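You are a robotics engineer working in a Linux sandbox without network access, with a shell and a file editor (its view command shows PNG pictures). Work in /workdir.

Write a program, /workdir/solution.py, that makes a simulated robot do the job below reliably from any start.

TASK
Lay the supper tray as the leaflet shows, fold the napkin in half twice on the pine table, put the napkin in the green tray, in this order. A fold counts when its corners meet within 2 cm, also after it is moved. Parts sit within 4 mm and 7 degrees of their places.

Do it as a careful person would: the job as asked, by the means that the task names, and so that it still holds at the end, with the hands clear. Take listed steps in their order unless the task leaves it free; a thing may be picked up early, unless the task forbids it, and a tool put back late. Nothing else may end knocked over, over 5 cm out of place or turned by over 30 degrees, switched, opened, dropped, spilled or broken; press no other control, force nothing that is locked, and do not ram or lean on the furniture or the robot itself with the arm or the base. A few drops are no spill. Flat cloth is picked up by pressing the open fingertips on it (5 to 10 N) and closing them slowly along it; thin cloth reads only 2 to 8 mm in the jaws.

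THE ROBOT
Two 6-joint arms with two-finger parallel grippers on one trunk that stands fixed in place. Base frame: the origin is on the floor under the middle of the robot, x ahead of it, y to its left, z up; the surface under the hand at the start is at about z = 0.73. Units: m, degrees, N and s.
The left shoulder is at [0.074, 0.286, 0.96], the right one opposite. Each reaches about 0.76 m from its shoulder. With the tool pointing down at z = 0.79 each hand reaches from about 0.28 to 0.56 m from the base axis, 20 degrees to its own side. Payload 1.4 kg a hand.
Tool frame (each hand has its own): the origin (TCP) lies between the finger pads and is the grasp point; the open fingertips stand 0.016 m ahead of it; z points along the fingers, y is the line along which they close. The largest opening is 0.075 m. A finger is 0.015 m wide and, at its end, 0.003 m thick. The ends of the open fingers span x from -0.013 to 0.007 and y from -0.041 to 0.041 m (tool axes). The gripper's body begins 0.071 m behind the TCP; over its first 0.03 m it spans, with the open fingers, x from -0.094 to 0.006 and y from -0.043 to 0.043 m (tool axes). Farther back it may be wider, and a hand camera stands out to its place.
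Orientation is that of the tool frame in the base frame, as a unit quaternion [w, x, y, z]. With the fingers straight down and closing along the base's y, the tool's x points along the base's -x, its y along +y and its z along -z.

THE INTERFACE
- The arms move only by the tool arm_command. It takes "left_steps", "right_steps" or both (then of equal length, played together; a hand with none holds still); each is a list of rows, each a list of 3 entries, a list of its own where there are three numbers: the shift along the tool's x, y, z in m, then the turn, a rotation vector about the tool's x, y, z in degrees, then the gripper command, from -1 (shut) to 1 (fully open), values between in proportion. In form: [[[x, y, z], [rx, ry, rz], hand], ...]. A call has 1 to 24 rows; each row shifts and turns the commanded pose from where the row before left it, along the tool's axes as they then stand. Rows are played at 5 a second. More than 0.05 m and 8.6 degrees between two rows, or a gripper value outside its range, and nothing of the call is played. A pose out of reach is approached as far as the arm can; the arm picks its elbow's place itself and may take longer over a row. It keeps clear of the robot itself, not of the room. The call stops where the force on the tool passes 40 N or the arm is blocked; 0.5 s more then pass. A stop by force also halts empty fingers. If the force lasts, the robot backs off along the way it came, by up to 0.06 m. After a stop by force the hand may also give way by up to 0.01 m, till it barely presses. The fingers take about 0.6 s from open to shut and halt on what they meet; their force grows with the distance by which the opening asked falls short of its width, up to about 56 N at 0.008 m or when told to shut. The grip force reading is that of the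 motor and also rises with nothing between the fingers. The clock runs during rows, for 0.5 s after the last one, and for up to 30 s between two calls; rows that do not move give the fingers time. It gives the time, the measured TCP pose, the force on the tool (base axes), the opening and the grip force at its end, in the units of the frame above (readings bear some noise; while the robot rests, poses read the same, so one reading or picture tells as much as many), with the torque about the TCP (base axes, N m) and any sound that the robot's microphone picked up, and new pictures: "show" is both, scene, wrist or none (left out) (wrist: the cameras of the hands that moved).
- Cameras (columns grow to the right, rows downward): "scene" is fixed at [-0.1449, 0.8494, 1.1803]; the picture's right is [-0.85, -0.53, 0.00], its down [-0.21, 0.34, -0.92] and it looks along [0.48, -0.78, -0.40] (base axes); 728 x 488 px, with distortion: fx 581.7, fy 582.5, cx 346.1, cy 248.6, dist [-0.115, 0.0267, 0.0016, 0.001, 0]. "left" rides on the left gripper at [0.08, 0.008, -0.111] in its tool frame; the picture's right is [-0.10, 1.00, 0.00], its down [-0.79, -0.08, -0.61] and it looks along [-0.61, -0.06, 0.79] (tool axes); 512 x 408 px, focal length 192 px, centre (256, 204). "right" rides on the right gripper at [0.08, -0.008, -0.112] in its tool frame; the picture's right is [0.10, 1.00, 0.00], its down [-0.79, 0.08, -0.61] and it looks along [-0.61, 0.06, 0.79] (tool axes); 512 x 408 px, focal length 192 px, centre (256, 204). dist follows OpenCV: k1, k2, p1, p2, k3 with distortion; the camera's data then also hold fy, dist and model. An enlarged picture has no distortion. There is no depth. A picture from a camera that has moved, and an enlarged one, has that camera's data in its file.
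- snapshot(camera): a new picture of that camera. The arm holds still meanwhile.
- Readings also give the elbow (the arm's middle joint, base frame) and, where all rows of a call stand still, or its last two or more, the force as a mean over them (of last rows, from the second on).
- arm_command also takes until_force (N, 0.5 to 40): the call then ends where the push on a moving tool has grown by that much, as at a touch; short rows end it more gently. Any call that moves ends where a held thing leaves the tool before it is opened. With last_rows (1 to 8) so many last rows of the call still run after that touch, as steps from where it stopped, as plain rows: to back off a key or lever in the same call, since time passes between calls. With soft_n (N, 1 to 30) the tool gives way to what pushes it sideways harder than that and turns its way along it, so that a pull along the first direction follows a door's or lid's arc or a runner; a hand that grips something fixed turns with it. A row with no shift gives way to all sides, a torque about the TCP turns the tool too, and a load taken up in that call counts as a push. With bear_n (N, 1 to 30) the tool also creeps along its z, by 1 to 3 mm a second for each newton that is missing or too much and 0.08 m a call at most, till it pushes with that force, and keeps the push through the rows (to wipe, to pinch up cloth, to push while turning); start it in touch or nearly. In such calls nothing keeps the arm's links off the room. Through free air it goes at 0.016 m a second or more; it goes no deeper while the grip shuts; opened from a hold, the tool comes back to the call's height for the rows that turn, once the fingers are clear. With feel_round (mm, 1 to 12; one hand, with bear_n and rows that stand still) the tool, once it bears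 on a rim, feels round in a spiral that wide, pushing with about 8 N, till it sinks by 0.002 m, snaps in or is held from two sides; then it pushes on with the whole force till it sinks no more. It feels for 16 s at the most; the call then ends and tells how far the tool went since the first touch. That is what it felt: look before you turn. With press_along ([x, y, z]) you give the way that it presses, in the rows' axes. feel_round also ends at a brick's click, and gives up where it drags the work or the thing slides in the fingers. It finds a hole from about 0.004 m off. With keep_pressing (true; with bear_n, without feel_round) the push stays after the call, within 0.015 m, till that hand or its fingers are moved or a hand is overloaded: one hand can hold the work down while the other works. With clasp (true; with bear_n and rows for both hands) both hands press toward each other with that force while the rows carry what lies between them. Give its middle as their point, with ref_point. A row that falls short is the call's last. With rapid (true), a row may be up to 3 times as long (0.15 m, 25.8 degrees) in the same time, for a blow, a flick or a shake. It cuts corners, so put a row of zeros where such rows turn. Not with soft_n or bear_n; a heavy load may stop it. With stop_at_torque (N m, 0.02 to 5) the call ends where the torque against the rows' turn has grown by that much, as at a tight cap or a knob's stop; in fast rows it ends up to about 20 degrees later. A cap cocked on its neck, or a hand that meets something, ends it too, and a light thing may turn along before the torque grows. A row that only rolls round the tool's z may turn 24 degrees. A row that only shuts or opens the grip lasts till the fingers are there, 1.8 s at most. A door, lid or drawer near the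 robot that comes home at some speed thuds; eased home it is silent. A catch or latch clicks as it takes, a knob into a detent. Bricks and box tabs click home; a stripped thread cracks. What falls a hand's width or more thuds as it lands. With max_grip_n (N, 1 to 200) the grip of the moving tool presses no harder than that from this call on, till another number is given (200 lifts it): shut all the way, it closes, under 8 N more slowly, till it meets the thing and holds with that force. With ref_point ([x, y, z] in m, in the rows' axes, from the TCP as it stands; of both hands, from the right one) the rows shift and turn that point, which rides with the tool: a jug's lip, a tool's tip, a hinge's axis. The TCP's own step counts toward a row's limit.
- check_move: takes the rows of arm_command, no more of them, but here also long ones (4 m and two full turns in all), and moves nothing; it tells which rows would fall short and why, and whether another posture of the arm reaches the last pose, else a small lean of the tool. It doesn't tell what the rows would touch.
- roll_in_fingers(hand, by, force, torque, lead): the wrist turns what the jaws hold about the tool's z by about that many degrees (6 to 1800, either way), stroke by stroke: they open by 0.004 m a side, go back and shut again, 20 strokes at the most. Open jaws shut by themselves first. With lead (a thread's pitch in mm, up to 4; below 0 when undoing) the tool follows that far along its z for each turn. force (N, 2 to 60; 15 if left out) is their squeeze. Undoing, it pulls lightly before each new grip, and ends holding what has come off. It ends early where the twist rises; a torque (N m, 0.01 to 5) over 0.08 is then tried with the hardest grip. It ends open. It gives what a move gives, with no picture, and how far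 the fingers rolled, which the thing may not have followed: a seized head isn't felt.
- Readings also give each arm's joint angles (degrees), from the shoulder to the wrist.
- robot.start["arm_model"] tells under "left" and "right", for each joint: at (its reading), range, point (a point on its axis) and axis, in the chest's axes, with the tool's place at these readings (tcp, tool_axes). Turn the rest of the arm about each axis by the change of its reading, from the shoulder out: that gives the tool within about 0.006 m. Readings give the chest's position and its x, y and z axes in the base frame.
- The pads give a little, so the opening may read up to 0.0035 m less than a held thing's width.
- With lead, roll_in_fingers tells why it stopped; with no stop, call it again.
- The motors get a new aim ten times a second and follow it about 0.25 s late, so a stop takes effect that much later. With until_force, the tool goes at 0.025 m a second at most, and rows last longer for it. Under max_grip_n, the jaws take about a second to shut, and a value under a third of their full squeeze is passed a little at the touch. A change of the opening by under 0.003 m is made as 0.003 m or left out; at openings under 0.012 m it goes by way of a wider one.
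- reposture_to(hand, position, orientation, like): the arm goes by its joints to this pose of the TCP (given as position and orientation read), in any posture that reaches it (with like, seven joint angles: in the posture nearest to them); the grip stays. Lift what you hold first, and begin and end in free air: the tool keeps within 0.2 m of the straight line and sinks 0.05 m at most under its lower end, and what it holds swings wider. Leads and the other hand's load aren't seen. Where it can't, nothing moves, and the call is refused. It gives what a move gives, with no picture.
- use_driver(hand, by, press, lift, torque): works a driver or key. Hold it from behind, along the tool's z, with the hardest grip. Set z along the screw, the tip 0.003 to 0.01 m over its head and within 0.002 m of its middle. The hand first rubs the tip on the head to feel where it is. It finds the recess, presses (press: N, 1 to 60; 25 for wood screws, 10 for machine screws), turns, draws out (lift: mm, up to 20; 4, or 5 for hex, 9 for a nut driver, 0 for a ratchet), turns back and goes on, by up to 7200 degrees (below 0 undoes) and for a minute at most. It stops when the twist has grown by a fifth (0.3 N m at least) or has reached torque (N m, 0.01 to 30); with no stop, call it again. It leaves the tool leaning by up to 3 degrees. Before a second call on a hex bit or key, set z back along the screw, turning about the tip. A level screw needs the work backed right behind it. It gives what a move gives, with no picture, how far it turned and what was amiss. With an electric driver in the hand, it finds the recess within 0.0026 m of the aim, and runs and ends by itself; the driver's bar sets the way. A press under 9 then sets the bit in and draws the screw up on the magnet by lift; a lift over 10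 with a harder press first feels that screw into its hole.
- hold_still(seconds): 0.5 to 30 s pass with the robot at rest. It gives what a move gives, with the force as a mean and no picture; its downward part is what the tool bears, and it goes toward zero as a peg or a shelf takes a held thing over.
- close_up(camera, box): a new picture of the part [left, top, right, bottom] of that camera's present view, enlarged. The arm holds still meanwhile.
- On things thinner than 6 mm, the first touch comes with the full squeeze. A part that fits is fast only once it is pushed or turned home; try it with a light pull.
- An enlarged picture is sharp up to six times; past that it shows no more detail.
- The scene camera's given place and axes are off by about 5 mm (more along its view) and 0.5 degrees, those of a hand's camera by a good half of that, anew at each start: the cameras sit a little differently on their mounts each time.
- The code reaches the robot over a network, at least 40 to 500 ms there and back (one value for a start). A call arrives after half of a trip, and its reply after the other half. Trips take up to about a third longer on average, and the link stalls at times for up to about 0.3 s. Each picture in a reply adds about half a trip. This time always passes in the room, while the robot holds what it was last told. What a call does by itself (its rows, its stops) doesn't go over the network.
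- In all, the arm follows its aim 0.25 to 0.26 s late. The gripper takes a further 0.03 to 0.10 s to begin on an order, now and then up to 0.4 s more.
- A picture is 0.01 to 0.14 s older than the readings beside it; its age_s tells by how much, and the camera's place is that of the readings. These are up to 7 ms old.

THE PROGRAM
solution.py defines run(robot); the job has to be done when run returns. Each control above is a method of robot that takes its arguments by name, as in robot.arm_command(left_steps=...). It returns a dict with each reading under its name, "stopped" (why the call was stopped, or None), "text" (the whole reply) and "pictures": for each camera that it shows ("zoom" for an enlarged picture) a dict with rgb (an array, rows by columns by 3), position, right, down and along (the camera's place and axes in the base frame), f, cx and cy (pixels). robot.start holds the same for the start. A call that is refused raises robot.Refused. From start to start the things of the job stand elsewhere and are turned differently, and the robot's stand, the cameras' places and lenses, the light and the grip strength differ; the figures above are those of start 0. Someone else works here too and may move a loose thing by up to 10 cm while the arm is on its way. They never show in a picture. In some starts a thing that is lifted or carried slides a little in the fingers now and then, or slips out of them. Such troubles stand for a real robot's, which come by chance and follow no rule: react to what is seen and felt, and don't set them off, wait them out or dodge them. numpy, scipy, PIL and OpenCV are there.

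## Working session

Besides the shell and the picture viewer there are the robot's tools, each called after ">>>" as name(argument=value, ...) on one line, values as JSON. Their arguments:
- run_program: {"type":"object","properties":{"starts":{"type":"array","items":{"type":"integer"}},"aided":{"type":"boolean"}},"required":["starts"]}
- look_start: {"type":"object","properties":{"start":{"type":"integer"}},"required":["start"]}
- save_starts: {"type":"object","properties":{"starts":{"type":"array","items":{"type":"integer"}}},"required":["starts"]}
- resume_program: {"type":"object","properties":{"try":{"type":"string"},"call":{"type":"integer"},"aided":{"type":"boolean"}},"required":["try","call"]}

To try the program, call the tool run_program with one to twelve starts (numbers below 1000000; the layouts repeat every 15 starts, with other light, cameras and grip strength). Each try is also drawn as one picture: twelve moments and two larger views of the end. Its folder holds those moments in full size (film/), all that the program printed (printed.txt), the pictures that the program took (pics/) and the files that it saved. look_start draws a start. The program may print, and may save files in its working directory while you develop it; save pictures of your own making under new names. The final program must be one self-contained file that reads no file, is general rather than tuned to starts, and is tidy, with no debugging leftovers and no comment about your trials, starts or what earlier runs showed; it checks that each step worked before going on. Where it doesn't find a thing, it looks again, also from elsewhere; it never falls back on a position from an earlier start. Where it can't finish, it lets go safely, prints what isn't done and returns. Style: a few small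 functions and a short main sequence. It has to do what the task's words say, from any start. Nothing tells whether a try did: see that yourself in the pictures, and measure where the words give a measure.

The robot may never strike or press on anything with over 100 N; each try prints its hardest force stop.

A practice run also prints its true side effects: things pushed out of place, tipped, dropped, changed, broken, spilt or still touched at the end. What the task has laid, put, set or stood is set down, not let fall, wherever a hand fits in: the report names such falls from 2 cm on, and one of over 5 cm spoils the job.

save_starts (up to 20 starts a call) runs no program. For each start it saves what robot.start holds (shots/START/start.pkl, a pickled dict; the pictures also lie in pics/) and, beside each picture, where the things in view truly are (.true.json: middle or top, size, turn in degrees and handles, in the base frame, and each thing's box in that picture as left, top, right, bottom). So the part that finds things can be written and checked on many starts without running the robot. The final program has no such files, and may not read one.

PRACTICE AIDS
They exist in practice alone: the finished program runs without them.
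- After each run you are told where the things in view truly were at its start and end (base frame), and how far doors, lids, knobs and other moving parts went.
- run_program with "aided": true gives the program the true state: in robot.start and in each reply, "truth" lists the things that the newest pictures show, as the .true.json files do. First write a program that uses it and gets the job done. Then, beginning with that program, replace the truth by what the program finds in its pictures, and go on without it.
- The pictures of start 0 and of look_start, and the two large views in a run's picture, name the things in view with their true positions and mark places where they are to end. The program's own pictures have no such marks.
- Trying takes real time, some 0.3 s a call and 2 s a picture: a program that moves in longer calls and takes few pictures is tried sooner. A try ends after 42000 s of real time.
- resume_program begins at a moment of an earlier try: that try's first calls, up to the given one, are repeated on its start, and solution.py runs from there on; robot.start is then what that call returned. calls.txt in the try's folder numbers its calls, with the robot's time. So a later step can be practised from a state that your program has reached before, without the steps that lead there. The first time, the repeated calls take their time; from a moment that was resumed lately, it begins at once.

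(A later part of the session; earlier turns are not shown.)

```bash
cd /workdir && grep -n "chopstick\|stick" runs/115_start478/out.txt | head -120; cat src/g_laying.py
```

```text
258:   spot first chopstick [ 0.639  0.228  0.08  24.   ]
260:   fit r first chopstick 88 81 64 0.1 arm [-0.   0.1 -0.5] [ 0.  -0.1  0. ] at [0.2285 0.0817 0.7475] [ 0.6  0.  24.1]
261:   fit r first chopstick 88 88 88 0.32 arm [-0.1  0.1 -0.4] [-0.  -0.1  0. ] at [0.2271 0.081  0.7474] [ 0.9  0.  24.1]
262:   fit r first chopstick 24 24 24 0.04 arm [-0.  0. -0.] [ 0. -0.  0.] at [0.2271 0.0809 0.7474] [ 0.9  0.  24.1]
263:   off first chopstick [  3.4 370.4  -5.6] 0.9
271:   plan first chopstick 2.33 tilt 10 spins 10 0
277:   fit r first chopstick 77 77 77 0.16 arm [0.  0.  0.1] [-0. -0. -0.] at [0.2249 0.0806 0.7474] [ 0.3  0.  23.7]
278:   fit r first chopstick 24 24 24 0.04 arm [ 0. -0.  0.] [-0. -0. -0.] at [0.2249 0.0806 0.7474] [ 0.3  0.  23.7]
282:   fit r first chopstick 75 75 75 0.17 arm [ 0.  -0.   0.2] [-0. -0. -0.] at [0.2247 0.0811 0.7472] [ 0.2  0.  23.7]
283:   fit r first chopstick 24 24 24 0.08 arm [ 0. -0.  0.] [-0. -0. -0.] at [0.2247 0.0811 0.7472] [ 0.2  0.  23.7]
289:   ERR first chopstick est-true [-2.2  2.5  0.2] true-place [  3. 368.  -6.] tilt 0.2 0 yaw 23.7 114.0
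315:   fit r first chopstick 49 49 49 0.07 arm [-0.   0.2 -0. ] [ 0. -0. -0.] at [ 0.2251 -0.2881  0.801 ] [-0.5 -1.4 -0.2]
316:   fit r first chopstick 24 24 24 0.09 arm [-0. -0. -0.] [-0. -0.  0.] at [ 0.2251 -0.2881  0.801 ] [-0.5 -1.4 -0.2]
317:   ERR first chopstick est-true [ 1.3  0.2 -2. ] true-place [ 0.  1. 50.] tilt 1.5 1 yaw -0.1 90.0
325:   fit r first chopstick 49 49 49 0.08 arm [-0.  0. -0.] [ 0. -0. -0.] at [ 0.2259 -0.2888  0.7702] [-0.2 -0.7  0.1]
326:   fit r first chopstick 24 24 24 0.0 arm [0. 0. 0.] [ 0.  0. -0.] at [ 0.2259 -0.2888  0.7702] [-0.2 -0.8  0.1]
327:   ERR first chopstick est-true [ 1.2  0.4 -0.8] true-place [ 1.  0. 18.] tilt 0.8 3 yaw 0.1 90.0
337:   ERR first chopstick est-true [ 1.2 -0.6 15.2] true-place [1. 1. 2.] tilt 0.8 3 yaw 0.1 90.0
344:   fit r first chopstick 76 76 76 0.1 arm [ 0.  -0.1  0.1] [0. 0. 0.] at [ 0.225  -0.288   0.7528] [-0.8  0.  -0. ]
345:   fit r first chopstick 24 24 24 0.04 arm [-0. -0.  0.] [ 0. -0.  0.] at [ 0.225  -0.288   0.7528] [-0.8  0.  -0. ]
346:   off first chopstick [ 1.3  1.2 -0.3] 0.8
351:   spot second chopstick [ 0.559  0.262  0.1   24.   ]
353:   fit r second chopstick 88 28 28 0.03 arm [-0. -0.  0.] [-0.  0.  0.] at [0.2709 0.0838 0.747 ] [ 0.  -0.  23.8]
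354:   fit r second chopstick 88 50 47 0.33 arm [-0.  -0.   0.1] [-0. -0.  0.] at [0.2687 0.0829 0.7469] [ 0.   0.  23.9]
355:   fit r second chopstick 88 38 28 0.69 arm [-0.   0.   0.1] [-0.  0. -0.] at [0.2705 0.0831 0.7469] [-0.1 -0.  24.7]
356:   fit r second chopstick 88 51 51 0.5 arm [-0.  -0.   0.1] [-0. -0.  0.] at [0.2644 0.0924 0.7469] [ 0.   0.  23.8]
357:   fit r second chopstick 88 74 55 0.54 arm [-0.1 -0.2  0.7] [-0.   0.1  0. ] at [0.2717 0.0783 0.7463] [-0.7 -0.  22.5]
358:   fit r second chopstick 88 78 73 0.5 arm [-0.  -0.1  0.3] [-0.  0.  0.] at [0.2709 0.0777 0.7467] [-0.3  0.  23.7]
359:   fit r second chopstick 24 24 20 0.62 arm [ 0. -0. -0.] [ 0.  0. -0.] at [0.2709 0.0777 0.7467] [-0.3  0.  23.7]
360:   off second chopstick [ 35.9 367.   -6.3] 0.3
362:   plan second chopstick 1.84 tilt 0 spins 0 0
368:   fit r second chopstick 88 69 67 0.19 arm [ 0.  -0.   0.1] [-0. -0. -0.] at [0.2683 0.0792 0.7466] [-0.   0.  23.9]
369:   fit r second chopstick 24 16 16 0.35 arm [ 0.  0. -0.] [ 0. -0. -0.] at [0.2683 0.0792 0.7466] [-0.   0.  23.9]
373:   fit r second chopstick 81 68 66 0.16 arm [-0.  -0.   0.1] [-0. -0. -0.] at [0.2682 0.0799 0.7465] [ 0.   0.  23.9]
374:   fit r second chopstick 24 16 16 0.2 arm [-0.  0.  0.] [-0.  0. -0.] at [0.2682 0.0799 0.7465] [ 0.   0.  23.9]
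380:   ERR second chopstick est-true [  6.2 -13.8  -0.5] true-place [ 27. 383.  -6.] tilt 0.0 0 yaw 24.0 114.0
414:   fit r second chopstick 50 14 14 0.2 arm [-0.1  0.   0. ] [-0. -0. -0.] at [ 0.2377 -0.2857  0.8315] [ 0.4 -0.2  0.2]
415:   fit r second chopstick 50 15 15 0.16 arm [-0.1  0.   0. ] [-0. -0. -0.] at [ 0.2378 -0.2857  0.8315] [ 0.4 -0.6  0.1]
416:   fit r second chopstick 50 35 35 0.05 arm [ 0.5 -0.2  0. ] [0. 0. 0.] at [ 0.2338 -0.2841  0.8325] [ 0.1 -0.6 -0.3]
417:   fit r second chopstick 50 35 35 0.01 arm [ 0.5 -0.2  0. ] [0. 0. 0.] at [ 0.2338 -0.2841  0.8325] [ 0.1 -0.6 -0.3]
418:   fit r second chopstick 51 41 41 0.08 arm [ 0.6 -0.2  0. ] [0. 0. 0.] at [ 0.2329 -0.2846  0.8228] [ 0.  -0.7 -0.3]
419:   fit r second chopstick 24 24 24 0.08 arm [ 0.  0. -0.] [ 0.  0. -0.] at [ 0.2329 -0.2846  0.8228] [ 0.  -0.7 -0.3]
420:   ERR second chopstick est-true [ -3.3 -17.2 -14.2] true-place [ 1. 22. 84.] tilt 0.7 1 yaw -0.3 91.0
428:   fit r second chopstick 51 16 16 0.04 arm [ 0.1 -0.2  0. ] [-0.  0. -0.] at [ 0.2325 -0.2878  0.7688] [0.3 0.2 0.4]
429:   fit r second chopstick 50 16 16 0.04 arm [ 0.1 -0.2  0. ] [-0.  0. -0.] at [ 0.2325 -0.2878  0.7688] [0.3 0.2 0.4]
430:   fit r second chopstick 51 51 51 0.05 arm [ 0.6 -0.2  0. ] [-0.  0.  0.] at [ 0.2286 -0.2879  0.7683] [ 0.7  0.7 -0.4]
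431:   fit r second chopstick 24 24 24 0.0 arm [-0.  0. -0.] [ 0. -0. -0.] at [ 0.2286 -0.2879  0.7683] [ 0.7  0.7 -0.4]
432:   ERR second chopstick est-true [ 3.9  0.6 15.3] true-place [-11.   1.   0.] tilt 1.0 0 yaw -0.4 90.0
442:   ERR second chopstick est-true [ 3.9  0.6 15.3] true-place [-11.   1.   0.] tilt 1.0 0 yaw -0.4 90.0
449:   fit r second chopstick 58 18 18 0.1 arm [ 0. -0. -0.] [-0.  0. -0.] at [ 0.2304 -0.2886  0.753 ] [-0.   0.   0.8]
450:   fit r second chopstick 57 18 18 0.1 arm [ 0. -0. -0.] [-0.  0. -0.] at [ 0.2304 -0.2886  0.753 ] [-0.   0.   0.8]
451:   fit r second chopstick 58 18 18 0.08 arm [ 0.  0. -0.] [ 0. -0. -0.] at [ 0.2306 -0.2886  0.753 ] [-0.   0.   0.6]
452:   fit r second chopstick 57 18 18 0.08 arm [ 0.  0. -0.] [ 0. -0. -0.] at [ 0.2305 -0.2886  0.753 ] [0.  0.  0.7]
453:   fit r second chopstick 58 18 18 0.08 arm [ 0. -0.  0.] [-0.  0. -0.] at [ 0.2306 -0.2886  0.753 ] [0.  0.  0.6]
454:   fit r second chopstick 57 18 18 0.08 arm [ 0. -0.  0.] [-0.  0. -0.] at [ 0.2306 -0.2886  0.753 ] [0.  0.  0.7]
459:   spot second chopstick [ 0.686  0.254 -0.274  2.   ]
461:   fit r second chopstick 88 80 79 0.09 arm [ 0. -0.  0.] [0. 0. 0.] at [ 0.2517 -0.268   0.7529] [-0.  -0.   1.2]
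462:   fit r second chopstick 24 24 24 0.15 arm [ 0. -0.  0.] [0. 0. 0.] at [ 0.2517 -0.268   0.7529] [-0.  -0.   1.2]
463:   off second chopstick [16.  21.6 -0.1] 0.0
465:   plan second chopstick 3.13 tilt 10 spins 0 0
471:   fit r second chopstick 56 26 26 0.27 arm [-0. -0. -0.] [ 0. -0.  0.] at [ 0.2556 -0.2548  0.7531] [-0.1 -0.   1.2]
472:   fit r second chopstick 56 26 26 0.27 arm [-0. -0. -0.] [ 0. -0.  0.] at [ 0.2556 -0.2548  0.7531] [-0.1 -0.   1.2]
473:   fit r second chopstick 54 24 24 0.24 arm [-0. -0. -0.] [ 0. -0.  0.] at [ 0.2555 -0.2488  0.7531] [-0.1 -0.   1.2]
474:   fit r second chopstick 54 24 24 0.24 arm [-0. -0. -0.] [ 0. -0.  0.] at [ 0.2555 -0.2488  0.7531] [-0.1 -0.   1.2]
475:   fit r second chopstick 58 28 28 0.29 arm [-0. -0. -0.] [ 0. -0.  0.] at [ 0.2557 -0.2606  0.7531] [-0.1 -0.   1.2]
476:   fit r second chopstick 58 28 28 0.29 arm [-0. -0. -0.] [ 0. -0.  0.] at [ 0.2557 -0.2606  0.7531] [-0.1 -0.   1.2]
477:   fit r second chopstick 53 23 23 0.17 arm [-0. -0. -0.] [ 0. -0.  0.] at [ 0.2553 -0.2427  0.7531] [-0.1 -0.   1.2]
478:   fit r second chopstick 53 23 23 0.17 arm [-0. -0. -0.] [ 0. -0.  0.] at [ 0.2553 -0.2427  0.7531] [-0.1 -0.   1.2]
479:Trying the second chopstick again: the second chopstick is no longer there
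485:   spot second chopstick [ 0.679  0.254 -0.274  2.   ]
487:   fit r second chopstick 88 80 79 0.08 arm [ 0. -0.  0.] [0. 0. 0.] at [ 0.2515 -0.2682  0.7529] [-0.  -0.   1.3]
488:   fit r second chopstick 24 24 24 0.15 arm [-0.  0. -0.] [-0. -0. -0.] at [ 0.2515 -0.2682  0.7529] [-0.  -0.   1.3]
489:   off second chopstick [15.8 21.3 -0.1] 0.0
491:   plan second chopstick 3.07 tilt 10 spins 0 0
497:   fit r second chopstick 56 26 26 0.24 arm [-0. -0. -0.] [ 0. -0.  0.] at [ 0.2557 -0.2549  0.7531] [-0.1 -0.   1.2]
498:   fit r second chopstick 56 26 26 0.27 arm [-0. -0. -0.] [ 0. -0.  0.] at [ 0.2557 -0.2549  0.7531] [-0.1 -0.   1.2]
499:   fit r second chopstick 54 24 24 0.22 arm [-0. -0. -0.] [ 0. -0.  0.] at [ 0.2556 -0.2493  0.7531] [-0.1 -0.   1.2]
500:   fit r second chopstick 54 24 24 0.22 arm [-0. -0. -0.] [ 0. -0.  0.] at [ 0.2556 -0.2493  0.7531] [-0.1 -0.   1.2]
501:   fit r second chopstick 58 28 28 0.3 arm [-0. -0. -0.] [ 0. -0.  0.] at [ 0.2558 -0.2608  0.7531] [-0.1 -0.   1.2]
502:   fit r second chopstick 58 28 28 0.31 arm [-0. -0. -0.] [ 0. -0.  0.] at [ 0.2558 -0.2608  0.7531] [-0.1 -0.   1.2]
503:   fit r second chopstick 53 23 23 0.17 arm [-0. -0. -0.] [ 0. -0.  0.] at [ 0.2554 -0.2427  0.7531] [-0.1 -0.   1.2]
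504:   fit r second chopstick 53 23 23 0.16 arm [-0. -0. -0.] [ 0. -0.  0.] at [ 0.2554 -0.2427  0.7531] [-0.1 -0.   1.2]
505:Trying the second chopstick again: the second chopstick is no longer there
511:   spot second chopstick [ 0.699  0.252 -0.272  2.   ]
513:   fit r second chopstick 88 80 79 0.1 arm [ 0. -0.  0.] [0. 0. 0.] at [ 0.2519 -0.2676  0.7529] [-0.  -0.   1.2]
514:   fit r second chopstick 24 24 24 0.19 arm [-0.  0. -0.] [-0. -0. -0.] at [ 0.2519 -0.2676  0.7529] [-0.  -0.   1.2]
515:   off second chopstick [16.2 21.9 -0.1] 0.0
517:   plan second chopstick 3.23 tilt 10 spins 0 0
523:   fit r second chopstick 68 32 32 0.23 arm [-0. -0. -0.] [ 0. -0.  0.] at [ 0.2557 -0.2544  0.7531] [-0.1 -0.   1.2]
524:   fit r second chopstick 68 32 32 0.25 arm [-0. -0. -0.] [ 0. -0.  0.] at [ 0.2557 -0.2545  0.7531] [-0.1 -0.   1.2]
525:   fit r second chopstick 66 31 31 0.23 arm [-0. -0. -0.] [ 0. -0.  0.] at [ 0.2556 -0.2489  0.7531] [-0.1 -0.   1.2]
526:   fit r second chopstick 67 31 31 0.17 arm [-0. -0. -0.] [ 0. -0.  0.] at [ 0.2556 -0.249   0.7531] [-0.1 -0.   1.2]
527:   fit r second chopstick 67 34 34 0.25 arm [-0. -0. -0.] [ 0. -0.  0.] at [ 0.2558 -0.2606  0.7531] [-0.1 -0.   1.2]
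528:   fit r second chopstick 67 34 34 0.27 arm [-0. -0. -0.] [ 0. -0.  0.] at [ 0.2558 -0.2604  0.7531] [-0.1 -0.   1.2]
529:   fit r second chopstick 65 30 30 0.19 arm [-0. -0. -0.] [ 0. -0.  0.] at [ 0.2554 -0.2423  0.753 ] [-0.1 -0.   1.2]
530:   fit r second chopstick 65 30 30 0.18 arm [-0. -0. -0.] [ 0. -0.  0.] at [ 0.2555 -0.2424  0.753 ] [-0.1 -0.   1.2]
531:Trying the second chopstick again: the second chopstick is no longer there
537:   spot second chopstick [ 0.695  0.254 -0.274  2.   ]
539:   fit r second chopstick 88 80 79 0.08 arm [ 0. -0.  0.] [0. 0. 0.] at [ 0.2519 -0.2676  0.753 ] [-0.  -0.   1.2]
540:   fit r second chopstick 24 24 24 0.15 arm [ 0. -0. -0.] [0. 0. 0.] at [ 0.2519 -0.2676  0.753 ] [-0.  -0.   1.2]
541:   off second chopstick [16.1 21.9 -0.1] 0.0
543:   plan second chopstick 3.22 tilt 10 spins 0 0
549:   fit r second chopstick 58 28 28 0.27 arm [-0. -0. -0.] [ 0. -0.  0.] at [ 0.2556 -0.2544  0.7531] [-0.1 -0.   1.3]
550:   fit r second chopstick 59 29 29 0.26 arm [-0. -0. -0.] [ 0. -0.  0.] at [ 0.2556 -0.2542  0.7531] [-0.1 -0.   1.3]
551:   fit r second chopstick 56 26 26 0.22 arm [-0. -0. -0.] [ 0. -0.  0.] at [ 0.2554 -0.2483  0.7531] [-0.1 -0.   1.3]
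552:   fit r second chopstick 56 26 26 0.21 arm [-0. -0. -0.] [ 0. -0.  0.] at [ 0.2554 -0.2482  0.7531] [-0.1 -0.   1.3]
553:   fit r second chopstick 59 29 29 0.27 arm [-0. -0. -0.] [ 0. -0.  0.] at [ 0.2557 -0.2604  0.7531] [-0.1 -0.   1.3]
554:   fit r second chopstick 59 29 29 0.27 arm [-0. -0. -0.] [ 0. -0.  0.] at [ 0.2557 -0.2604  0.7531] [-0.1 -0.   1.3]
555:   fit r second chopstick 54 24 24 0.19 arm [-0. -0. -0.] [ 0. -0.  0.] at [ 0.2553 -0.2424  0.7531] [-0.1 -0.   1.3]
556:   fit r second chopstick 54 24 24 0.18 arm [-0. -0. -0.] [ 0. -0.  0.] at [ 0.2553 -0.2426  0.7531] [-0.1 -0.   1.3]
557:Trying the second chopstick again: the second chopstick is no longer there
563:   spot second chopstick [ 0.685  0.254 -0.274  2.   ]
565:   fit r second chopstick 88 80 80 0.1 arm [ 0. -0.  0.] [0. 0. 0.] at [ 0.2517 -0.2674  0.7529] [-0.  -0.   1.3]
566:   fit r second chopstick 24 24 24 0.15 arm [-0.  0. -0.] [-0. -0. -0.] at [ 0.2517 -0.2674  0.7529] [-0.  -0.   1.3]
567:   off second chopstick [16.  22.1 -0.1] 0.0
569:   plan second chopstick 3.21 tilt 10 spins 0 0
575:   fit r second chopstick 69 67 67 0.11 arm [-0.  0. -0.] [ 0. -0. -0.] at [ 0.2559 -0.2716  0.7531] [-0.1 -0.   1.3]
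576:   fit r second chopstick 24 24 24 0.0 arm [-0.  0. -0.] [ 0. -0.  0.] at [ 0.2559 -0.2716  0.7531] [-0.1  0.   1.3]
580:   fit r second chopstick 68 66 66 0.16 arm [ 0.  0. -0.] [0. 0. 0.] at [ 0.2574 -0.2728  0.7532] [-0.1 -0.   0.5]
581:   fit r second chopstick 24 24 24 0.08 arm [ 0. -0.  0.] [ 0.  0. -0.] at [ 0.2574 -0.2728  0.7532] [-0.1 -0.   0.5]
# ---------------------------------------------------------------- laying the tray

def holds(name):
    """Ways to hold a thing, as the tilt and the tool's pose in the thing's frame."""
    if name in STICKS:
        return [(tilt, tips_at(np.array([0, -0.017, -0.002]), pointing(90, tilt))) for tilt in (0, -10, 10)]
    vessel, tilts = VESSELS[name], (0, 10, 20, 30, 35, 40, 45, 50)
    if 2 * vessel.radius < WIDE:
        # A tall one can also be taken at arm's length, with the very fingertips.
        grips = [(tilt, 0) for tilt in tilts] + [(55, 0.006), (60, 0.006), (60, 0.011)] * (vessel.height > 0.05)
        return [(tilt, pose((-0.002 - back, 0, 0.7 * vessel.height + 0.006 + 0.45 * back), pointing(0, tilt)))
                for tilt, back in grips]
    return [(tilt, tips_at(np.array([0.0002 * tilt - 0.005, side * (vessel.radius - 0.005), vessel.height - 0.015]),
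                           pointing(0, tilt, -11 * side))) for side in (1, -1) for tilt in tilts]


def plan_grip(arm, name, opening):
    """The tool's poses, in the thing's frame, to take it where it is and to put it on its place."""
    estimate, plans = arm.estimate, []
    # A vessel may be turned about its upright; a chopstick rolls about its length to suit the jaws.
    angles = np.arange(-135, 136, 15) if name in VESSELS else np.arange(0, 41, 5)
    spins = [pose(rotation=turn(np.radians(angle) * np.eye(3)[2 if name in VESSELS else 1])) for angle in angles]
    ends = level(estimate.where(name)), place_of(estimate, name)
    hands = hand_points(opening), hand_points(OPENINGS[name][2])

    def cost(tool, hand):
        gap = clearance(estimate, apply(tool, hand), name)
        room = min(arm.room(tool), arm.room(shifted(tool, HOVER * UP))) if gap > 0.003 else -1
        return 0.01 / min(gap, 0.02) + 8 / min(room, 35) if room > 2 else np.inf

    @functools.cache
    def free(end, spin, hold):
        tool = ends[end] @ spins[spin] @ holds(name)[hold][1]
        return allowed(arm, [shifted(tool, (-0.003, 0, HOVER)), tool], opening)

    turning = np.abs(np.subtract.outer(angles, angles)) / 300 if name in VESSELS else np.add.outer(angles, angles) / 30
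    for k, (tilt, hold) in enumerate(holds(name)):
        costs = np.add.outer(*([cost(end @ spin @ hold, hand) for spin in spins] for end, hand in zip(ends, hands)))
        plans += [(costs[i, j] + turning[i, j] + abs(tilt) / 50, i, j, k)
                  for i, j in np.argwhere(np.isfinite(costs)) if abs(angles[i] - angles[j]) < 170]
    for _, i, j, k in sorted(plans):
        if free(0, i, k) and free(1, j, k):
            TRACE("plan", name, round(_, 2), "tilt", holds(name)[k][0], "spins", angles[i], angles[j])  # DEV
            return spins[i] @ holds(name)[k][1], spins[j] @ holds(name)[k][1]
    raise Failed(f"the {name} can't be reached")


def pick_up(arm, name, hold, opening):
    """Close in on a thing, looking once more just before the fingers reach it, and take it; the hold it got."""
    estimate = arm.estimate

    def above(height):
        return shifted(level(estimate.where(name)) @ hold, height * UP)

    travel(arm, above(HOVER), opening)
    look(arm)
    for heights in ([0.03], [0.012, 0.0]):
        if not measure(arm, name, level(estimate.where(name)), 0.55):    # part of a rim may not stand out
            raise Failed(f"the {name} is no longer there")
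        for height in heights:
            steer({arm: above(height)})
    TRACE("picture", arm, name)  # DEV
    if np.linalg.norm(difference(arm.tool(), above(0))[:3]) > 0.006:
        raise Failed(f"the fingers did not get round the {name}")
    grip([arm], 0.0, 4, max_grip_n=30)
    if not holding(arm):
        raise Failed(f"the fingers missed the {name}")
    # The shutting jaws bring the thing to their middle.
    aside = np.linalg.inv(arm.tool())[1] @ above(0)[:, 3]
    return np.linalg.inv(estimate.where(name)) @ arm.tool() @ pose((0, aside, 0))


def set_down(arm, name, hold, nudge):
    """Carry a thing to its place, see how it lies in the fingers, and lower it till it all but touches."""
    estimate = arm.estimate
    points = np.r_[hand_points(arm.opening), apply(np.linalg.inv(hold), BODIES[name])]
    # A vessel rises on its way, so that it clears the tray's rim even if it hangs low in the fingers.
    end = shifted(place_of(estimate, name) @ hold, 0.012 * (name in VESSELS) * UP)
    path = plan_way(arm, arm.tool(), end, points, (0.026, 0.045, 0.08), name)
    move({arm: path[:1]}, step=0.008)
    move({arm: path[1:]}, step=0.02)
    for heights in ([0.02, 0.015], [0.011, 0.007, 0.003, 0]):
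        view = look(arm)
        if not holding(arm):
            raise Failed(f"the {name} slipped out of the fingers")
        if "tray" not in view.trays and find_tray(view, "tray", False):
            return set_down(arm, name, hold, nudge)
        if measure(arm, name, arm.tool() @ np.linalg.inv(hold)):
            hold = np.linalg.inv(estimate.where(name)) @ arm.tool()
        TRACE("error", arm, name)  # DEV
        for height in heights:
            steer({arm: place_of(estimate, name) @ pose((0, nudge, height)) @ hold})
    TRACE("picture", arm, name)  # DEV
    grip([arm], max(OPENINGS[name][2], arm.opening + 0.0033), 2)
    steer({arm: shifted(arm.tool(), HOVER * UP)})


def let_go(arm):
    """Lower what the hand holds till it touches down, open the fingers and raise the hand."""
    if holding(arm):
        for _ in range(3):
            grip([arm], 0.0, 20, bear_n=3)
        grip([arm], min(WIDE, arm.opening + 0.012), 2)
    if arm.tool()[2, 3] < CLEAR:
        play({arm: [(shifted(arm.aim, height * UP), arm.asked) for height in np.linspace(0.01, 0.06, 6)]})


def offset_of(estimate, name):
    return np.linalg.inv(place_of(estimate, name)) @ estimate.where(name)


def in_place(estimate, name, within, across=1.0):
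    """Whether a thing sits on its place; of a chopstick's offset across its length only that share counts."""
    off = offset_of(estimate, name)
    TRACE("off", name, np.round(off[:3, 3] * 1e3, 1), round(lean_of(off), 1))  # DEV
    if name in VESSELS:    # a vessel that stands level near its ring stands in it
        return np.linalg.norm(off[:3, 3]) < 0.005 and lean_of(off) < 3.5
    return np.hypot(across * off[0, 3], off[1, 3]) < within and abs(yaw_of(off[:3, 0])) < 4


def lay(arm, name, seen=False, nudge=0.0):
    """Put a thing on its place, aiming to the left by the nudge, and try again till it is seen to sit there."""
    estimate = arm.estimate
    for tries in range(7):
        if not seen:
            search(arm, [name])
        if in_place(estimate, name, min(0.003 + 0.0003 * tries, 0.004)):
            return
        beside = name in STICKS and np.linalg.norm(offset_of(estimate, name)[:3, 3]) < 0.04
        opening = OPENINGS[name][2 if beside else 0]
        try:
            grip([arm], opening, 2)    # how near the hand may come to the robot's body depends on it
            take, put = plan_grip(arm, name, opening)
            set_down(arm, name, put @ np.linalg.inv(take) @ pick_up(arm, name, take, opening), nudge)
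            look(arm)
            seen = measure(arm, name, place_of(estimate, name))
        except Failed as trouble:
            print(f"Trying the {name} again: {trouble}")
            let_go(arm)
            seen = False
    raise Failed(f"the {name} is not in its place")


def square_sticks(arm, seen):
    """Close the jaws loosely round both chopsticks, as laying the second one pushes the first aside."""
    middle = np.mean([place_of(arm.estimate, name) for name in STICKS], axis=0)
    apart = min(abs(difference(*map(arm.estimate.where, STICKS))[:3] @ middle[:3, 0]) if seen else np.inf, 0.011)
    grip([arm], 0.034, 2)
    for roll in range(0, 26, 5):
        target = middle @ tips_at(np.array([0.0006, -0.005, -0.004 - 0.00015 * roll]), pointing(90, 0, roll))
        if allowed(arm, [shifted(target, (-0.003, 0, HOVER)), target], arm.asked):
            travel(arm, shifted(target, 0.03 * UP), arm.asked)
            look(arm)
            for height in (0.012, 0.005, 0, 0, 0):
                steer({arm: shifted(target, height * UP)})
                aside = abs(difference(arm.tool(), target)[:3] @ middle[:3, 0])
                if not height and aside < 0.001:
                    break
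            TRACE("NOTE squeeze", round(apart * 1e3, 1), round(aside * 1e3, 1))  # DEV
            grip([arm], apart + 0.0076 + aside, 3)
            TRACE("tips", arm)  # DEV
            grip([arm], 0.03, 2)
            return steer({arm: shifted(target, HOVER * UP)})


def misplaced(arm, within):
    """Look over the tray: the things that are not in their places."""
    estimate = arm.estimate
    travel(arm, estimate.where("tray") @ lookout(0.012, -0.007, 0.18, 25, 0), WIDE)
    look(arm)
    for name in [name for name in PLACES if not measure(arm, name, place_of(estimate, name))]:
        search(arm, [name])
    return [name for name in PLACES if not in_place(estimate, name, within)]
```

```bash
cd /workdir && cat src/j_folding.py src/k_main.py
```

```text
# ---------------------------------------------------------------- folding the napkin

GATHERING = 0.049    # the opening from which the jaws gather the first fold
INSET = 0.016        # how far from the napkin's sides they do so


def extent(values):
    if len(values) < 10:
        raise Failed("the napkin's edge is not in sight")
    return np.quantile(values, (0.002, 0.998))


def ends_of(view, frame, height=0.0):
    """Where the napkin begins and ends along this frame's y axis."""
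    x, y = cloth_points(from_above(view, TABLE + height), frame).T
    TRACE("NOTE ends", np.round(extent(y[np.abs(x) < 0.02]) * 1e3))  # DEV
    return extent(y[np.abs(x) < 0.02])


def end_of_strip(view, frame, side):
    """How far the middle of the strip's left (1) or right (-1) end lies from this frame's origin."""
    x, y = cloth_points(from_above(view), frame).T
    edge = extent(y[np.abs(x) < 0.02])[int(side > 0)]
    near, far = extent(x[np.abs(y - edge + side * 0.025) < 0.01])
    middle = (2 * (min(near, far - 0.148) + NAPKIN / 4) + far - NAPKIN / 4) / 3    # the far hem is seen at a slant
    TRACE("NOTE end", round(middle * 1e3), round(edge * 1e3))  # DEV
    return np.array([np.clip(middle, -0.02, 0.02), edge, 0])


def side_of(view, frame):
    """Of the napkin's side at this frame's origin: where it begins and ends along x, and where it lies along y."""
    masks = from_above(view)
    masks["cloth"] = ndimage.binary_dilation(masks["cloth"], iterations=7, mask=masks["pale"])    # seen flat, it pales
    x, y = cloth_points(masks, frame).T
    outward = y * view.arm.side
    near, far = extent(x[(outward < -0.02) & (outward > -0.06)])
    TRACE("side", view.arm.hand, round(near * 1e3), round(far * 1e3))  # DEV
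    return near, far, view.arm.side * extent(outward[np.abs(x) < 0.03])[1]


def from_side(arm, frame, spot):
    """The tool's pose at this spot when it faces the napkin's side as squarely as the arm's reach allows."""
    for yaw in (90, 83, 76):
        with contextlib.suppress(Failed):
            choices = [frame[:3, :3] @ pointing(-arm.side * yaw, tilt) for tilt in range(5, 41, 5)]
            return tips_at(spot, reaching(arm, [spot, spot + HOVER * UP], choices, GATHERING))
    raise Failed("the napkin is out of reach")


def aim_at_middle(arms, frame, biases):
    """The hands' poses on the middles of the napkin's two sides, and how much of each side's length is in rucks."""
    sides = {arm: frame @ pose((0, arm.side * NAPKIN / 2, 0)) for arm in arms}
    targets = {arm: from_side(arm, frame, apply(sides[arm], (0, -arm.side * INSET, CLOTH))) for arm in arms}
    rucks = {}
    for (arm, view), bias in zip(hover(targets, GATHERING).items(), biases):
        near, far, edge = side_of(view, sides[arm])
        if abs(edge) > 0.025 or abs(near + far) > 0.06:
            spread_napkin(arms, rucked=True)
            raise Failed("the napkin's side is not where it was seen")
        spot = apply(sides[arm], ((near + far) / 2 + bias, edge - arm.side * INSET, CLOTH))
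        targets[arm] = from_side(arm, frame, spot)
        rucks[arm] = NAPKIN - (far - near)
    return targets, rucks


def pinch_ridge(frame, targets):
    """Pinch up a ridge across the napkin; how much farther ahead than it should each side then begins and ends."""
    press(targets, 9)
    for arm in targets:
        feel_height(arm, CLOTH)
    rub(targets, 0.018)
    TRACE("napkin", "gathered")  # DEV
    ease_off(targets, 0.005, 0.011)
    reply = shut(list(targets), 0.009, show="wrist")
    TRACE("napkin", "pinched")  # DEV
    sides = [side_of(look(arm, reply), pose(tip(arm) + arm.side * INSET * frame[:3, 1], frame[:3, :3]))[:2]
             for arm in targets]
    return np.subtract(sides, (0.015 - NAPKIN / 2, NAPKIN / 2 - 0.021)).T


def take_by_middle(arms):
    """Spread the napkin and pinch up its middle line, one hand at each side; its frame and the hands' poses."""
    biases = np.zeros(2)
    for leeway in np.linspace(0, 0.005, 9):    # each try leaves a crease
        frame = spread_napkin(arms, rucked=leeway > 0)
        targets, rucks = aim_at_middle(arms, frame, biases)
        rucked = {arm: targets[arm] for arm in arms if not -0.018 < rucks[arm] < 0.01 + 4 * leeway}
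        if not rucked:
            short, skews = pinch_ridge(frame, targets)
            # Where much of a side's near half seems to be missing, the green tray hides it.
            even = max([np.ptp([*skews, 0]), *short[short < 0.045]]) < 0.0095 + leeway
            if even and all(0.0004 < arm.opening < 0.004 for arm in arms):
                return frame, targets
            biases = np.clip(biases + 0.004 * np.sign(skews) * (np.abs(skews) > 0.008), -0.005, 0.005)
        print("Trying the first fold again:", "the napkin is rucked" if rucked else "its middle line was missed")
        smooth(rucked or targets)
    raise Failed("the fingers do not get hold of the napkin's middle line")


def rub(targets, opening):
    """Slowly close or open the fingers while they press at these poses."""
    stroke({arm: [(target, width, arm.load) for width in np.linspace(arm.asked, opening, 7)[1:]]
            for arm, target in targets.items()})


def smooth(targets):
    """Draw a ridge flat by opening the fingers while they press on either side of it."""
    grip(list(targets), 0.032)
    press(targets, 9)
    rub(targets, WIDE)
    TRACE("napkin", "smoothed")  # DEV
    ease_off(targets, 0.01, 0.03, HOVER)


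def place_for_strip(arm):
    """Where the napkin is to lie after its first fold: beyond the tray, its left end in easy reach of this arm."""
    def strain(middles, yaw):
        wrist = middles + (apply(flat_pose(0, 0, 0, yaw), (-0.085, 0.14, 0)) - arm.chain.points[0])[:2]
        too_far = np.maximum(np.linalg.norm(wrist, axis=1) - 0.455, 0)
        return (0.0004 * yaw) ** 2 + 0.015 * (middles[:, 1] - wish[1, 3]) ** 2 + 0.013 * too_far ** 2

    gaps = {"green tray": 0.05, "tray": 0.022, "stand": 0.025, "leaflet": 0.005}
    wish = flat_pose(arm.estimate.get("tray")[0] + 0.22, -0.125)
    return free_place(arm.estimate, (0.1, NAPKIN / 2), gaps, wish, strain)[0]


def fold_across(arms):
    """The first fold: lift the napkin by its middle line and lay it down with both halves trailing."""
    estimate, place = arms[0].estimate, place_for_strip(arms[1])
    TRACE("NOTE strip", np.round(place[:2, 3] - [estimate.get("tray")[0], 0], 3), round(yaw_of(place[:3, 0])))  # DEV
    frame, targets = take_by_middle(arms)
    axes = {arm: frame[:3, :3].T @ targets[arm][:3, :3] for arm in arms}
    half = np.linalg.norm(tip(arms[0]) - tip(arms[1])) / 2 + 0.001
    hem = apply(place, np.linspace((0.1, -half, 0.005), (0.1, half, 0.005), 9))
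    run = np.clip(min(box_gaps(estimate, hem + 0.05 * UP, ["leaflet"]).min() - 0.045,
                      0.66 - np.linalg.norm((hem[0] - arms[1].chain.points[0])[:2])), 0, 0.04)
    TRACE("NOTE strip", "run", round(run * 1e3))  # DEV

    def station(arm, base, x, height, lean):
        point = apply(base, (x, arm.side * half, height))
        leans = sorted(range(0, 61, 5), key=lambda other: abs(other - lean))
        return tips_at(point, reaching(arm, [point], [base[:3, :3] @ leaned(axes[arm], AHEAD, a) for a in leans], 0))

    move({arm: [shifted(arm.tool(), 0.04 * UP), station(arm, frame, 0, 0.175, 10),
                station(arm, place, 0.1 + run, 0.17, 40)] for arm in arms}, step=0.02)
    check_held(arms)
    # On this arc the cloth stays taut, so its hems trail and can't buckle under.
    way = [(0.095 + run, 0.15, 40), (0.0, 0.128, 40), (-0.052, 0.085, 35), (-0.078, 0.035, 25), (-0.09, 0.012, 25)]
    move({arm: [station(arm, place, *stop) for stop in way] for arm in arms}, step=0.02)
    check_held(arms)
    move({arm: [shifted(arm.tool(), (-0.002, 0, 0.004))] for arm in arms}, opening=0.016)
    move({arm: [shifted(arm.tool(), by) for by in ((-0.006, 0, 0.025), (0, 0, 0.075))] for arm in arms}, step=0.015)
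    expect_napkin(arms, place[:3, 3])


def layer_left(arm, end):
    """Whether cloth still lies flat beyond the outer finger, which then has taken the top layer alone."""
    beyond = np.abs((GRID - tip(arm)[:2]) @ end[:2, :2] - (0.015, 0.021)) < (0.01, 0.007)
    return from_above(glance(arm))["cloth"][beyond.all(axis=2)].mean() > 0.5


def scoop_end(arm, end):
    """Gather both layers at this frame's origin: one finger holds them down, the other sweeps in from the table.

    It tells the hand's axes, and the frame of the strip's end as it was last seen.
    """
    wide, narrow, force, depth = 0.052, 0.022, 6, 0.044
    axes = reaching(arm, [apply(end, (0, -0.02, height)) for height in (0, HOVER)],
                    [end[:3, :3] @ pointing(0, tilt) for tilt in range(20, 36, 2)], wide)

    def sweep(opening):
        rolled = leaned(axes, -end[:3, 1], np.degrees(step / opening))
        return finger_at(apply(end, (0, -depth, 2 * CLOTH)), rolled, -end[:3, 1], opening)

    # A thin hold means that the cloth slid away under the inner finger, so that finger is then set lower.
    for step, thinnest, straight_hem in ((0.002, 0.00205, 1), (0.001, 0.0018, 0), (0.0014, 0.0014, 0)):
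        end = end @ pose(end_of_strip(hover({arm: sweep(wide)}, wide)[arm], end, 1) * (straight_hem, 1, 1))
        press({arm: sweep(wide)}, force)
        feel_height(arm, CLOTH)
        TRACE("tips", arm)  # DEV
        stroke({arm: [(sweep(opening), opening, force) for opening in np.linspace(wide, narrow, 8)[1:]]})
        ease_off({arm: advanced(arm.tool(), 0.3 * difference(arm.tool(), sweep(narrow)))}, 0.004, 0.008)
        TRACE("tips", arm)  # DEV
        shut([arm], 0.007)
        for _ in range(3):
            if arm.opening > 0.004:    # the hem stands across the jaws; it turns when they move off it
                grip([arm], 0.018, 2)
                steer({arm: shifted(arm.tool(), 0.006 * end[:3, 0])})
                shut([arm], 0.007)
                thinnest = min(thinnest, 0.0018)
                TRACE("NOTE unjam", round(arm.opening * 1e3, 1))  # DEV
        TRACE("tips", arm)  # DEV
        TRACE("picture0", arm)  # DEV
        TRACE("napkin", "scooped")  # DEV
        if thinnest < arm.opening < 0.004 and not layer_left(arm, end):
            return axes, end
        grip([arm], narrow, 2)
        move({arm: [shifted(arm.tool(), HOVER * UP)]}, step=0.012)
    raise Failed("the fingers do not hold the two layers neatly")


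def find_folded(arms, shares, within):
    """The frame of the napkin, which should be folded to these shares of its depth and width."""
    corners, model = find_napkin(arms)[0], SQUARE * (*shares, 0) * NAPKIN / 2
    frame = frame_of(corners, model)
    if np.linalg.norm(corners - apply(frame, model), axis=1).max() > within:
        raise Failed("the napkin's corners do not meet")
    return frame


def crease(arm, edge, spots, yaw, opening):
    """Press the fold at this frame's origin flat, with the fingertips at these spots."""
    def target(x, y):
        point = apply(edge, (x, y, 3 * CLOTH))
        choices = [edge[:3, :3] @ pointing(yaw, tilt) for tilt in (10, 15, 20, 25, 30, 35, 5)]
        return {arm: tips_at(point, reaching(arm, [point, point + HOVER * UP], choices, opening))}

    edge = edge @ pose(ends_of(hover(target(0, -0.02), opening)[arm], edge, 0.008)[1] * LEFT)
    for spot in spots:
        move({arm: [shifted(target(*spot)[arm], 0.04 * UP)]})
        press(target(*spot), 8)
        ease_off(target(*spot), 0.01, 0.025, 0.04)


def stripe_gaps(view, end):
    """Where along this frame's x axis the stripe next to the napkin's open end is covered or bent."""
    x, y = ((GRID[from_above(view, TABLE + 4 * CLOTH)["white"]] - end[:2, 3]) @ end[:2, :2]).T
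    bins, lines = np.linspace(-0.06, 0.06, 16), []
    for skew in np.arange(-0.25, 0.26, 0.05):
        cells = np.histogram2d(x, y - skew * x, (bins, np.linspace(0.018, 0.066, 13)))[0]
        lines += list((cells[:, 1:] + cells[:, :-1]).T > 0)
    return bins[1:][~max(lines, key=np.sum)] - 0.004


def skim(arm, way, opening):
    """Go down from the first of these poses to the second, and on through the others close above the cloth."""
    move({arm: way[:1]}, opening=opening)
    move({arm: way[1:2]}, step=0.012)
    steer({arm: way[1]})
    move({arm: way[2:]}, step=0.008)


def lay_wings(arm, end):
    """Where a corner of the top layer stays turned back, hook a finger under it and tip it over; the end's frame."""
    arc = np.array([(0.03, 0.105, 0.06), (0.03, 0.105, 0.011), (0.04, 0.062, 0.01), (0.045, 0.055, 0.022),
                    (0.047, 0.04, 0.029), (0.05, 0.02, 0.022), (0.05, 0.005, 0.012), (0.05, -0.02, 0.011),
                    (0.05, -0.02, 0.06)])
    choices = [leaned(pointing(0, tilt), -LEFT, lean) for lean in (20, 10, 0) for tilt in (20, 15, 25, 30, 10, 35, 5)]
    side = 0
    for _ in range(4):
        above = apply(end, (0, 0.04, 0.04))
        axes = reaching(arm, [above + HOVER * UP], [end[:3, :3] @ pointing(0, tilt) for tilt in (20, 25, 30)], 0.016)
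        view = look(arm, move({arm: [tips_at(above + HOVER * UP, axes)]}, opening=0.016, show="wrist"))
        end = end @ pose(ends_of(view, end)[0] * LEFT)
        gaps = stripe_gaps(view, end)
        TRACE("NOTE gaps", np.round(gaps * 1e3))  # DEV
        TRACE("napkin", "wings")  # DEV
        if not len(gaps):
            break
        side = -side if side and np.ptp(gaps) > 0.06 else np.copysign(1, gaps.mean())
        points = apply(end, arc * (side, 1, 1))
        axes = reaching(arm, points, [end[:3, :3] @ choice for choice in choices], 0)
        skim(arm, [tips_at(point, axes) for point in points], 0.0)
    return end


def press_corner(arm, end):
    """Stroke the outermost corner out and press it down, as it may have been bent."""
    points = apply(end, [(0.035, 0.055, 0.05), (0.035, 0.055, 0.011), (0.063, 0.022, 0.01)])
    axes = reaching(arm, points, [end[:3, :3] @ pointing(0, tilt) for tilt in (20, 15, 25, 30, 10, 35, 5)], 0.028)
    skim(arm, [tips_at(point, axes) for point in points], 0.028)
    target = tips_at(points[-1] - 0.007 * UP, axes)
    stroke({arm: [(target, arm.asked, force) for force in (0, 3, 6, 8, 8)]})
    ease_off({arm: target}, 0.01, 0.025, HOVER)


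def fold_along(arms):
    """The second fold: roll the strip's left end over to its right end, low above the cloth, and stroke it out."""
    left, right = arms
    strip = find_folded(arms, (0.48, 1), 0.02)
    TRACE("napkin", "FOLD1")  # DEV
    move({left: [lookout(0.3, 0.2, 1.02, -10, 15)]})
    # Left round, the first fold is a stiff tube that would wind up instead of bending over.
    first_fold = strip @ flat_pose(-0.24 * NAPKIN, 0.08, 0, 90)
    crease(right, first_fold, [(x, -0.012) for x in (-0.05, -0.03, 0.03, 0.05)], -90, 0.04)
    TRACE("napkin", "pressed")  # DEV
    axes, taken = scoop_end(right, strip @ pose(NAPKIN / 2 * LEFT))
    beyond, end = (tip(right) - taken[:3, 3]) @ strip[:3, 0], strip @ pose(-NAPKIN / 2 * LEFT)
    last = reaching(right, [apply(end, (0, y, 0.01)) for y in (-0.02, 0.04)],
                    [end[:3, :3] @ pointing(0, tilt) for tilt in (20, 25, 30, 15)], 0.016)

    def station(y, height):
        point, share = apply(end, (beyond + 0.001, y, height)), np.interp(y, (0.12, 0.25), (1, 0))
        return tips_at(point, reaching(right, [point], [turn(share * turn_of(last @ axes.T)) @ axes], 0))

    way = [(0.279, 0.034), (0.244, 0.052), (0.14, 0.052), (0.08, 0.045)]
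    for stops in (way, way[-1:], way[-1:]):
        reply = move({right: [station(*stop) for stop in stops]}, step=0.012, show="wrist")
        check_held([right])
        slid = end_of_strip(look(right, reply), end, -1)
        end = end @ pose(slid)
        if slid[1] > -0.012:
            break
    # The farther the other end has slid toward the hand, the more cloth hangs beyond the jaws.
    surplus = np.clip(NAPKIN - 0.013 - (taken - end)[:3, 3] @ strip[:3, 1], 0, 0.02)
    TRACE("NOTE surplus", round(surplus * 1e3, 1))  # DEV
    move({right: [station(0.0455 + surplus, 0.045), station(0.0335 + surplus, 0.018)]}, step=0.012)
    TRACE("napkin", "down")  # DEV
    move({right: [station(0.0315 + surplus, 0.013)]}, step=0.006, opening=0.016)
    move({right: [station(-0.0225, 0.011), station(-0.0225, 0.06)]}, step=0.012)
    end = lay_wings(right, end)
    press_corner(right, end)
    expect_napkin(arms, apply(end, (0, NAPKIN / 4, 0)))
    TRACE("scene", apply(end, (0, 0.08, 0)), 0.14)  # DEV


def take_by_fold(arm, edge):
    """Slide one finger under the fold at this frame's origin and shut the other on it; the hand's tilt."""
    wide, lift, outward = 0.04, 0.027, edge[:3, 1]
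    axes = reaching(arm, [apply(edge, (0, y, z)) for y, z in ((-0.03, 0.02), (0, 0.02), (0, 0.02 + HOVER))],
                    [edge[:3, :3] @ leaned(pointing(0, tilt), -LEFT, lean)
                     for lean in (58, 52, 45) for tilt in np.arange(5, 41, 2.5)], wide)

    def below(y, height=0.002, opening=wide, flatter=0):
        return finger_at(apply(edge, (0, y, height)), leaned(axes, -outward, flatter), outward, opening)

    more = next((more for more in (8, 4) if ease_of(arm, below(-0.008, lift, 0, more), 0) > 0.7), 0)
    TRACE("NOTE more", more)  # DEV
    # A thin hold has only the outer layer. A fold that has no overhang gets one when its foot is pushed in.
    for depth, thinnest in ((0.019, 0.00185), (0.029, 0.0016), (0.036, 0.001)):
        fold = ends_of(hover({arm: below(0.012)}, wide)[arm], edge, 0.008)[1]
        if abs(fold) > 0.03:
            raise Failed("the fold is not where it was seen")
        press({arm: below(fold + 0.01)}, 2.5)
        felt = (arm.tool() - below(0))[2, 3]
        stroke({arm: [(below(fold + y, felt + 0.002), wide, 0.3) for y in np.linspace(0.01, -depth - 0.003, 6)]})
        TRACE("drift", "under", {arm: below(fold - depth, felt + 0.002)})  # DEV
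        TRACE("tips", arm)  # DEV
        # The better the jaws are in line with the cloth, the less they roll its outer layer round the fold.
        rows = [(0.008, wide, more / 2)] + [(lift - 0.3 * width, width, more) for width in np.linspace(wide, 0, 7)]
        stroke({arm: [(below(fold - depth, felt + height, width, flatter), width, 0)
                      for height, width, flatter in rows]})
        TRACE("tips", arm)  # DEV
        TRACE("HELD", round(arm.opening * 1e3, 1))  # DEV
        TRACE("napkin", "held")  # DEV
        if arm.opening > thinnest:
            return np.degrees(np.arcsin(edge[:3, 0] @ axes[:, 2]))
        grip([arm], wide, 2)
        move({arm: [below(fold + 0.015, felt + lift)]}, step=0.015)
    raise Failed("the fingers do not get hold of the fold")


def draw_into_tray(arm, tilt):
    """Draw the napkin over the green tray's rim, its open end trailing, and lay it down inside."""
    green = arm.estimate.where("green tray")

    def station(y, height, lean):
        for ahead, back, raised in itertools.product((0, 0.01, 0.025), range(0, 41, 8), (0, 12, 24)):
            axes = green[:3, :3] @ leaned(pointing(0, tilt - back), -LEFT, lean - raised)
            target = tips_at(apply(green, (ahead, y, height)), axes)
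            if ease_of(arm, target, 0.016) > 0.6 and allowed(arm, [shifted(target, -0.005 * AHEAD)], arm.asked):
                TRACE("station", ahead, back, raised)  # DEV
                return target
        raise Failed("the green tray is out of reach")

    move({arm: [shifted(arm.tool(), (0, 0.02, 0.03))]}, step=0.012)
    for stop in [(-0.17, 0.075, 42), (-0.07, 0.065, 42), (0, 0.055, 42), (0.066, 0.04, 30), (0.07, 0.025, 25)]:
        move({arm: [station(*stop)]}, step=0.016)
        check_held([arm])
    TRACE("scene", tip(arm) - (0, 0.06, 0.02), 0.17)  # DEV
    TRACE("napkin", "carried")  # DEV
    grip([arm], 0.016, 2)
    for stop in [(0.1, 0.07, 25), (0.08, 0.13, 12)]:
        move({arm: [station(*stop)]}, step=0.02)


def put_away(arms):
    """Crease the napkin's last fold, take it there and put it in the green tray."""
    left, right = arms
    edge = find_folded(arms, (0.48, 0.51), 0.027) @ pose(NAPKIN / 4 * LEFT)
    TRACE("napkin", "FOLD2")  # DEV
    crease(right, edge, [(x, -0.02) for x in (0.04, -0.04, 0)], 0, 0.014)    # so that it can't roll when it is gripped
    TRACE("napkin", "creased")  # DEV
    if np.linalg.norm((edge[:3, 3] - left.chain.points[0])[:2]) > 0.655:    # too far for the left hand
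        spot = apply(edge, (0, -0.025, 2 * CLOTH))
        pull({right: [(spot, spot + 0.06 * edge[:3, 1])]})
        edge = edge @ pose(0.06 * LEFT)
        TRACE("napkin", "drawn")  # DEV
    move({right: [shifted(right.tool(), (-0.035, 0, 0.065)), lookout(0.33, -0.33, 0.95, 20, 5)]})
    TRACE("scene", edge[:3, 3], 0.12)  # DEV
    draw_into_tray(left, take_by_fold(left, edge))
    inside = np.abs(cloth_points(overview(arms), left.estimate.where("green tray"))).max(axis=1) < GREEN_HALF + 0.01
    TRACE("NOTE inside", round(inside.mean(), 3), len(inside))  # DEV
    TRACE("scene", left.estimate.get("green tray")[:3], 0.14)  # DEV
    TRACE("napkin", "TRAY")  # DEV
    if inside.mean() < 0.95:
        raise Failed("the napkin is not inside the green tray")


# ---------------------------------------------------------------- the job

def leave_cloth(arms):
    """Open the fingers and raise the hands that are near the table."""
    rows = {}
    for arm in arms:
        if tip(arm)[2] < CLEAR:
            arm.load, eased = 0.0, advanced(arm.aim, difference(arm.aim, arm.reading) / 2)
            rows[arm] = [(eased, arm.asked)] + [(shifted(arm.reading, height * UP), max(arm.asked, 0.02))
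                                                for height in (0.003, 0.006, 0.02, 0.04, 0.06)]
    if rows:
        play(rows)


def attempt(step, arms):
    """Do a step with the napkin, and try again if it fails."""
    for tries_left in reversed(range(4)):
        try:
            return step(arms)
        except Failed as trouble:
            leave_cloth(arms)
            if not tries_left:
                raise
            print(f"Trying again: {trouble}")


def lay_tray(arms):
    left, right = arms
    move({left: [lookout(0.33, 0.4, 0.93, 0)]})
    search(right, list(VESSELS))
    for name in VESSELS:
        lay(right, name, seen=True)
    travel(right, shifted(right.tool(), HOVER * UP), WIDE)
    expect_napkin(arms, sum(left.estimate.get(name)[:3] for name in TRAYS) / 2 + 0.12 * AHEAD)
    attempt(spread_napkin, arms)    # it may cover a chopstick
    move({left: [shifted(left.tool(), 0.05 * LEFT), lookout(0.33, 0.4, 0.93, 0)]})
    for name in STICKS:
        lay(right, name)
    for tries in range(6):
        square_sticks(right, seen=tries > 0)
        wrong = misplaced(right, min(0.0034 + 0.0002 * tries, 0.004))
        TRACE("final", right)  # DEV
        if not wrong:
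            return
        for name in wrong:
            if tries % 3 == 2 or not in_place(right.estimate, name, 0.0034, across=0.5):
                # Close up, a chopstick is seen at a slant, so part of its offset along its length would come again.
                along = offset_of(right.estimate, name)[1, 3]
                lay(right, name, True, np.clip(-0.6 * along, -0.0025, 0.0025) * (name in STICKS and abs(along) < 0.008))
    raise Failed(f"the {wrong[0]} is not in its place")


def run(robot):
    estimate = Estimate()
    arms = [Arm(robot, hand, estimate) for hand in HANDS]
    TRACE("arms", arms)  # DEV
    undone = ["laying the tray", "the first fold", "the second fold", "putting the napkin in the green tray"]
    try:
        survey(arms)
        lay_tray(arms)
        for step in (fold_across, fold_along, put_away):
            undone.pop(0)
            attempt(step, arms)
    except (Failed, robot.Refused) as trouble:
        print(f"Not done: {', '.join(undone)} ({trouble})")
        TRACE("why")  # DEV
        for arm in arms:
            with contextlib.suppress(robot.Refused):
                let_go(arm)
```

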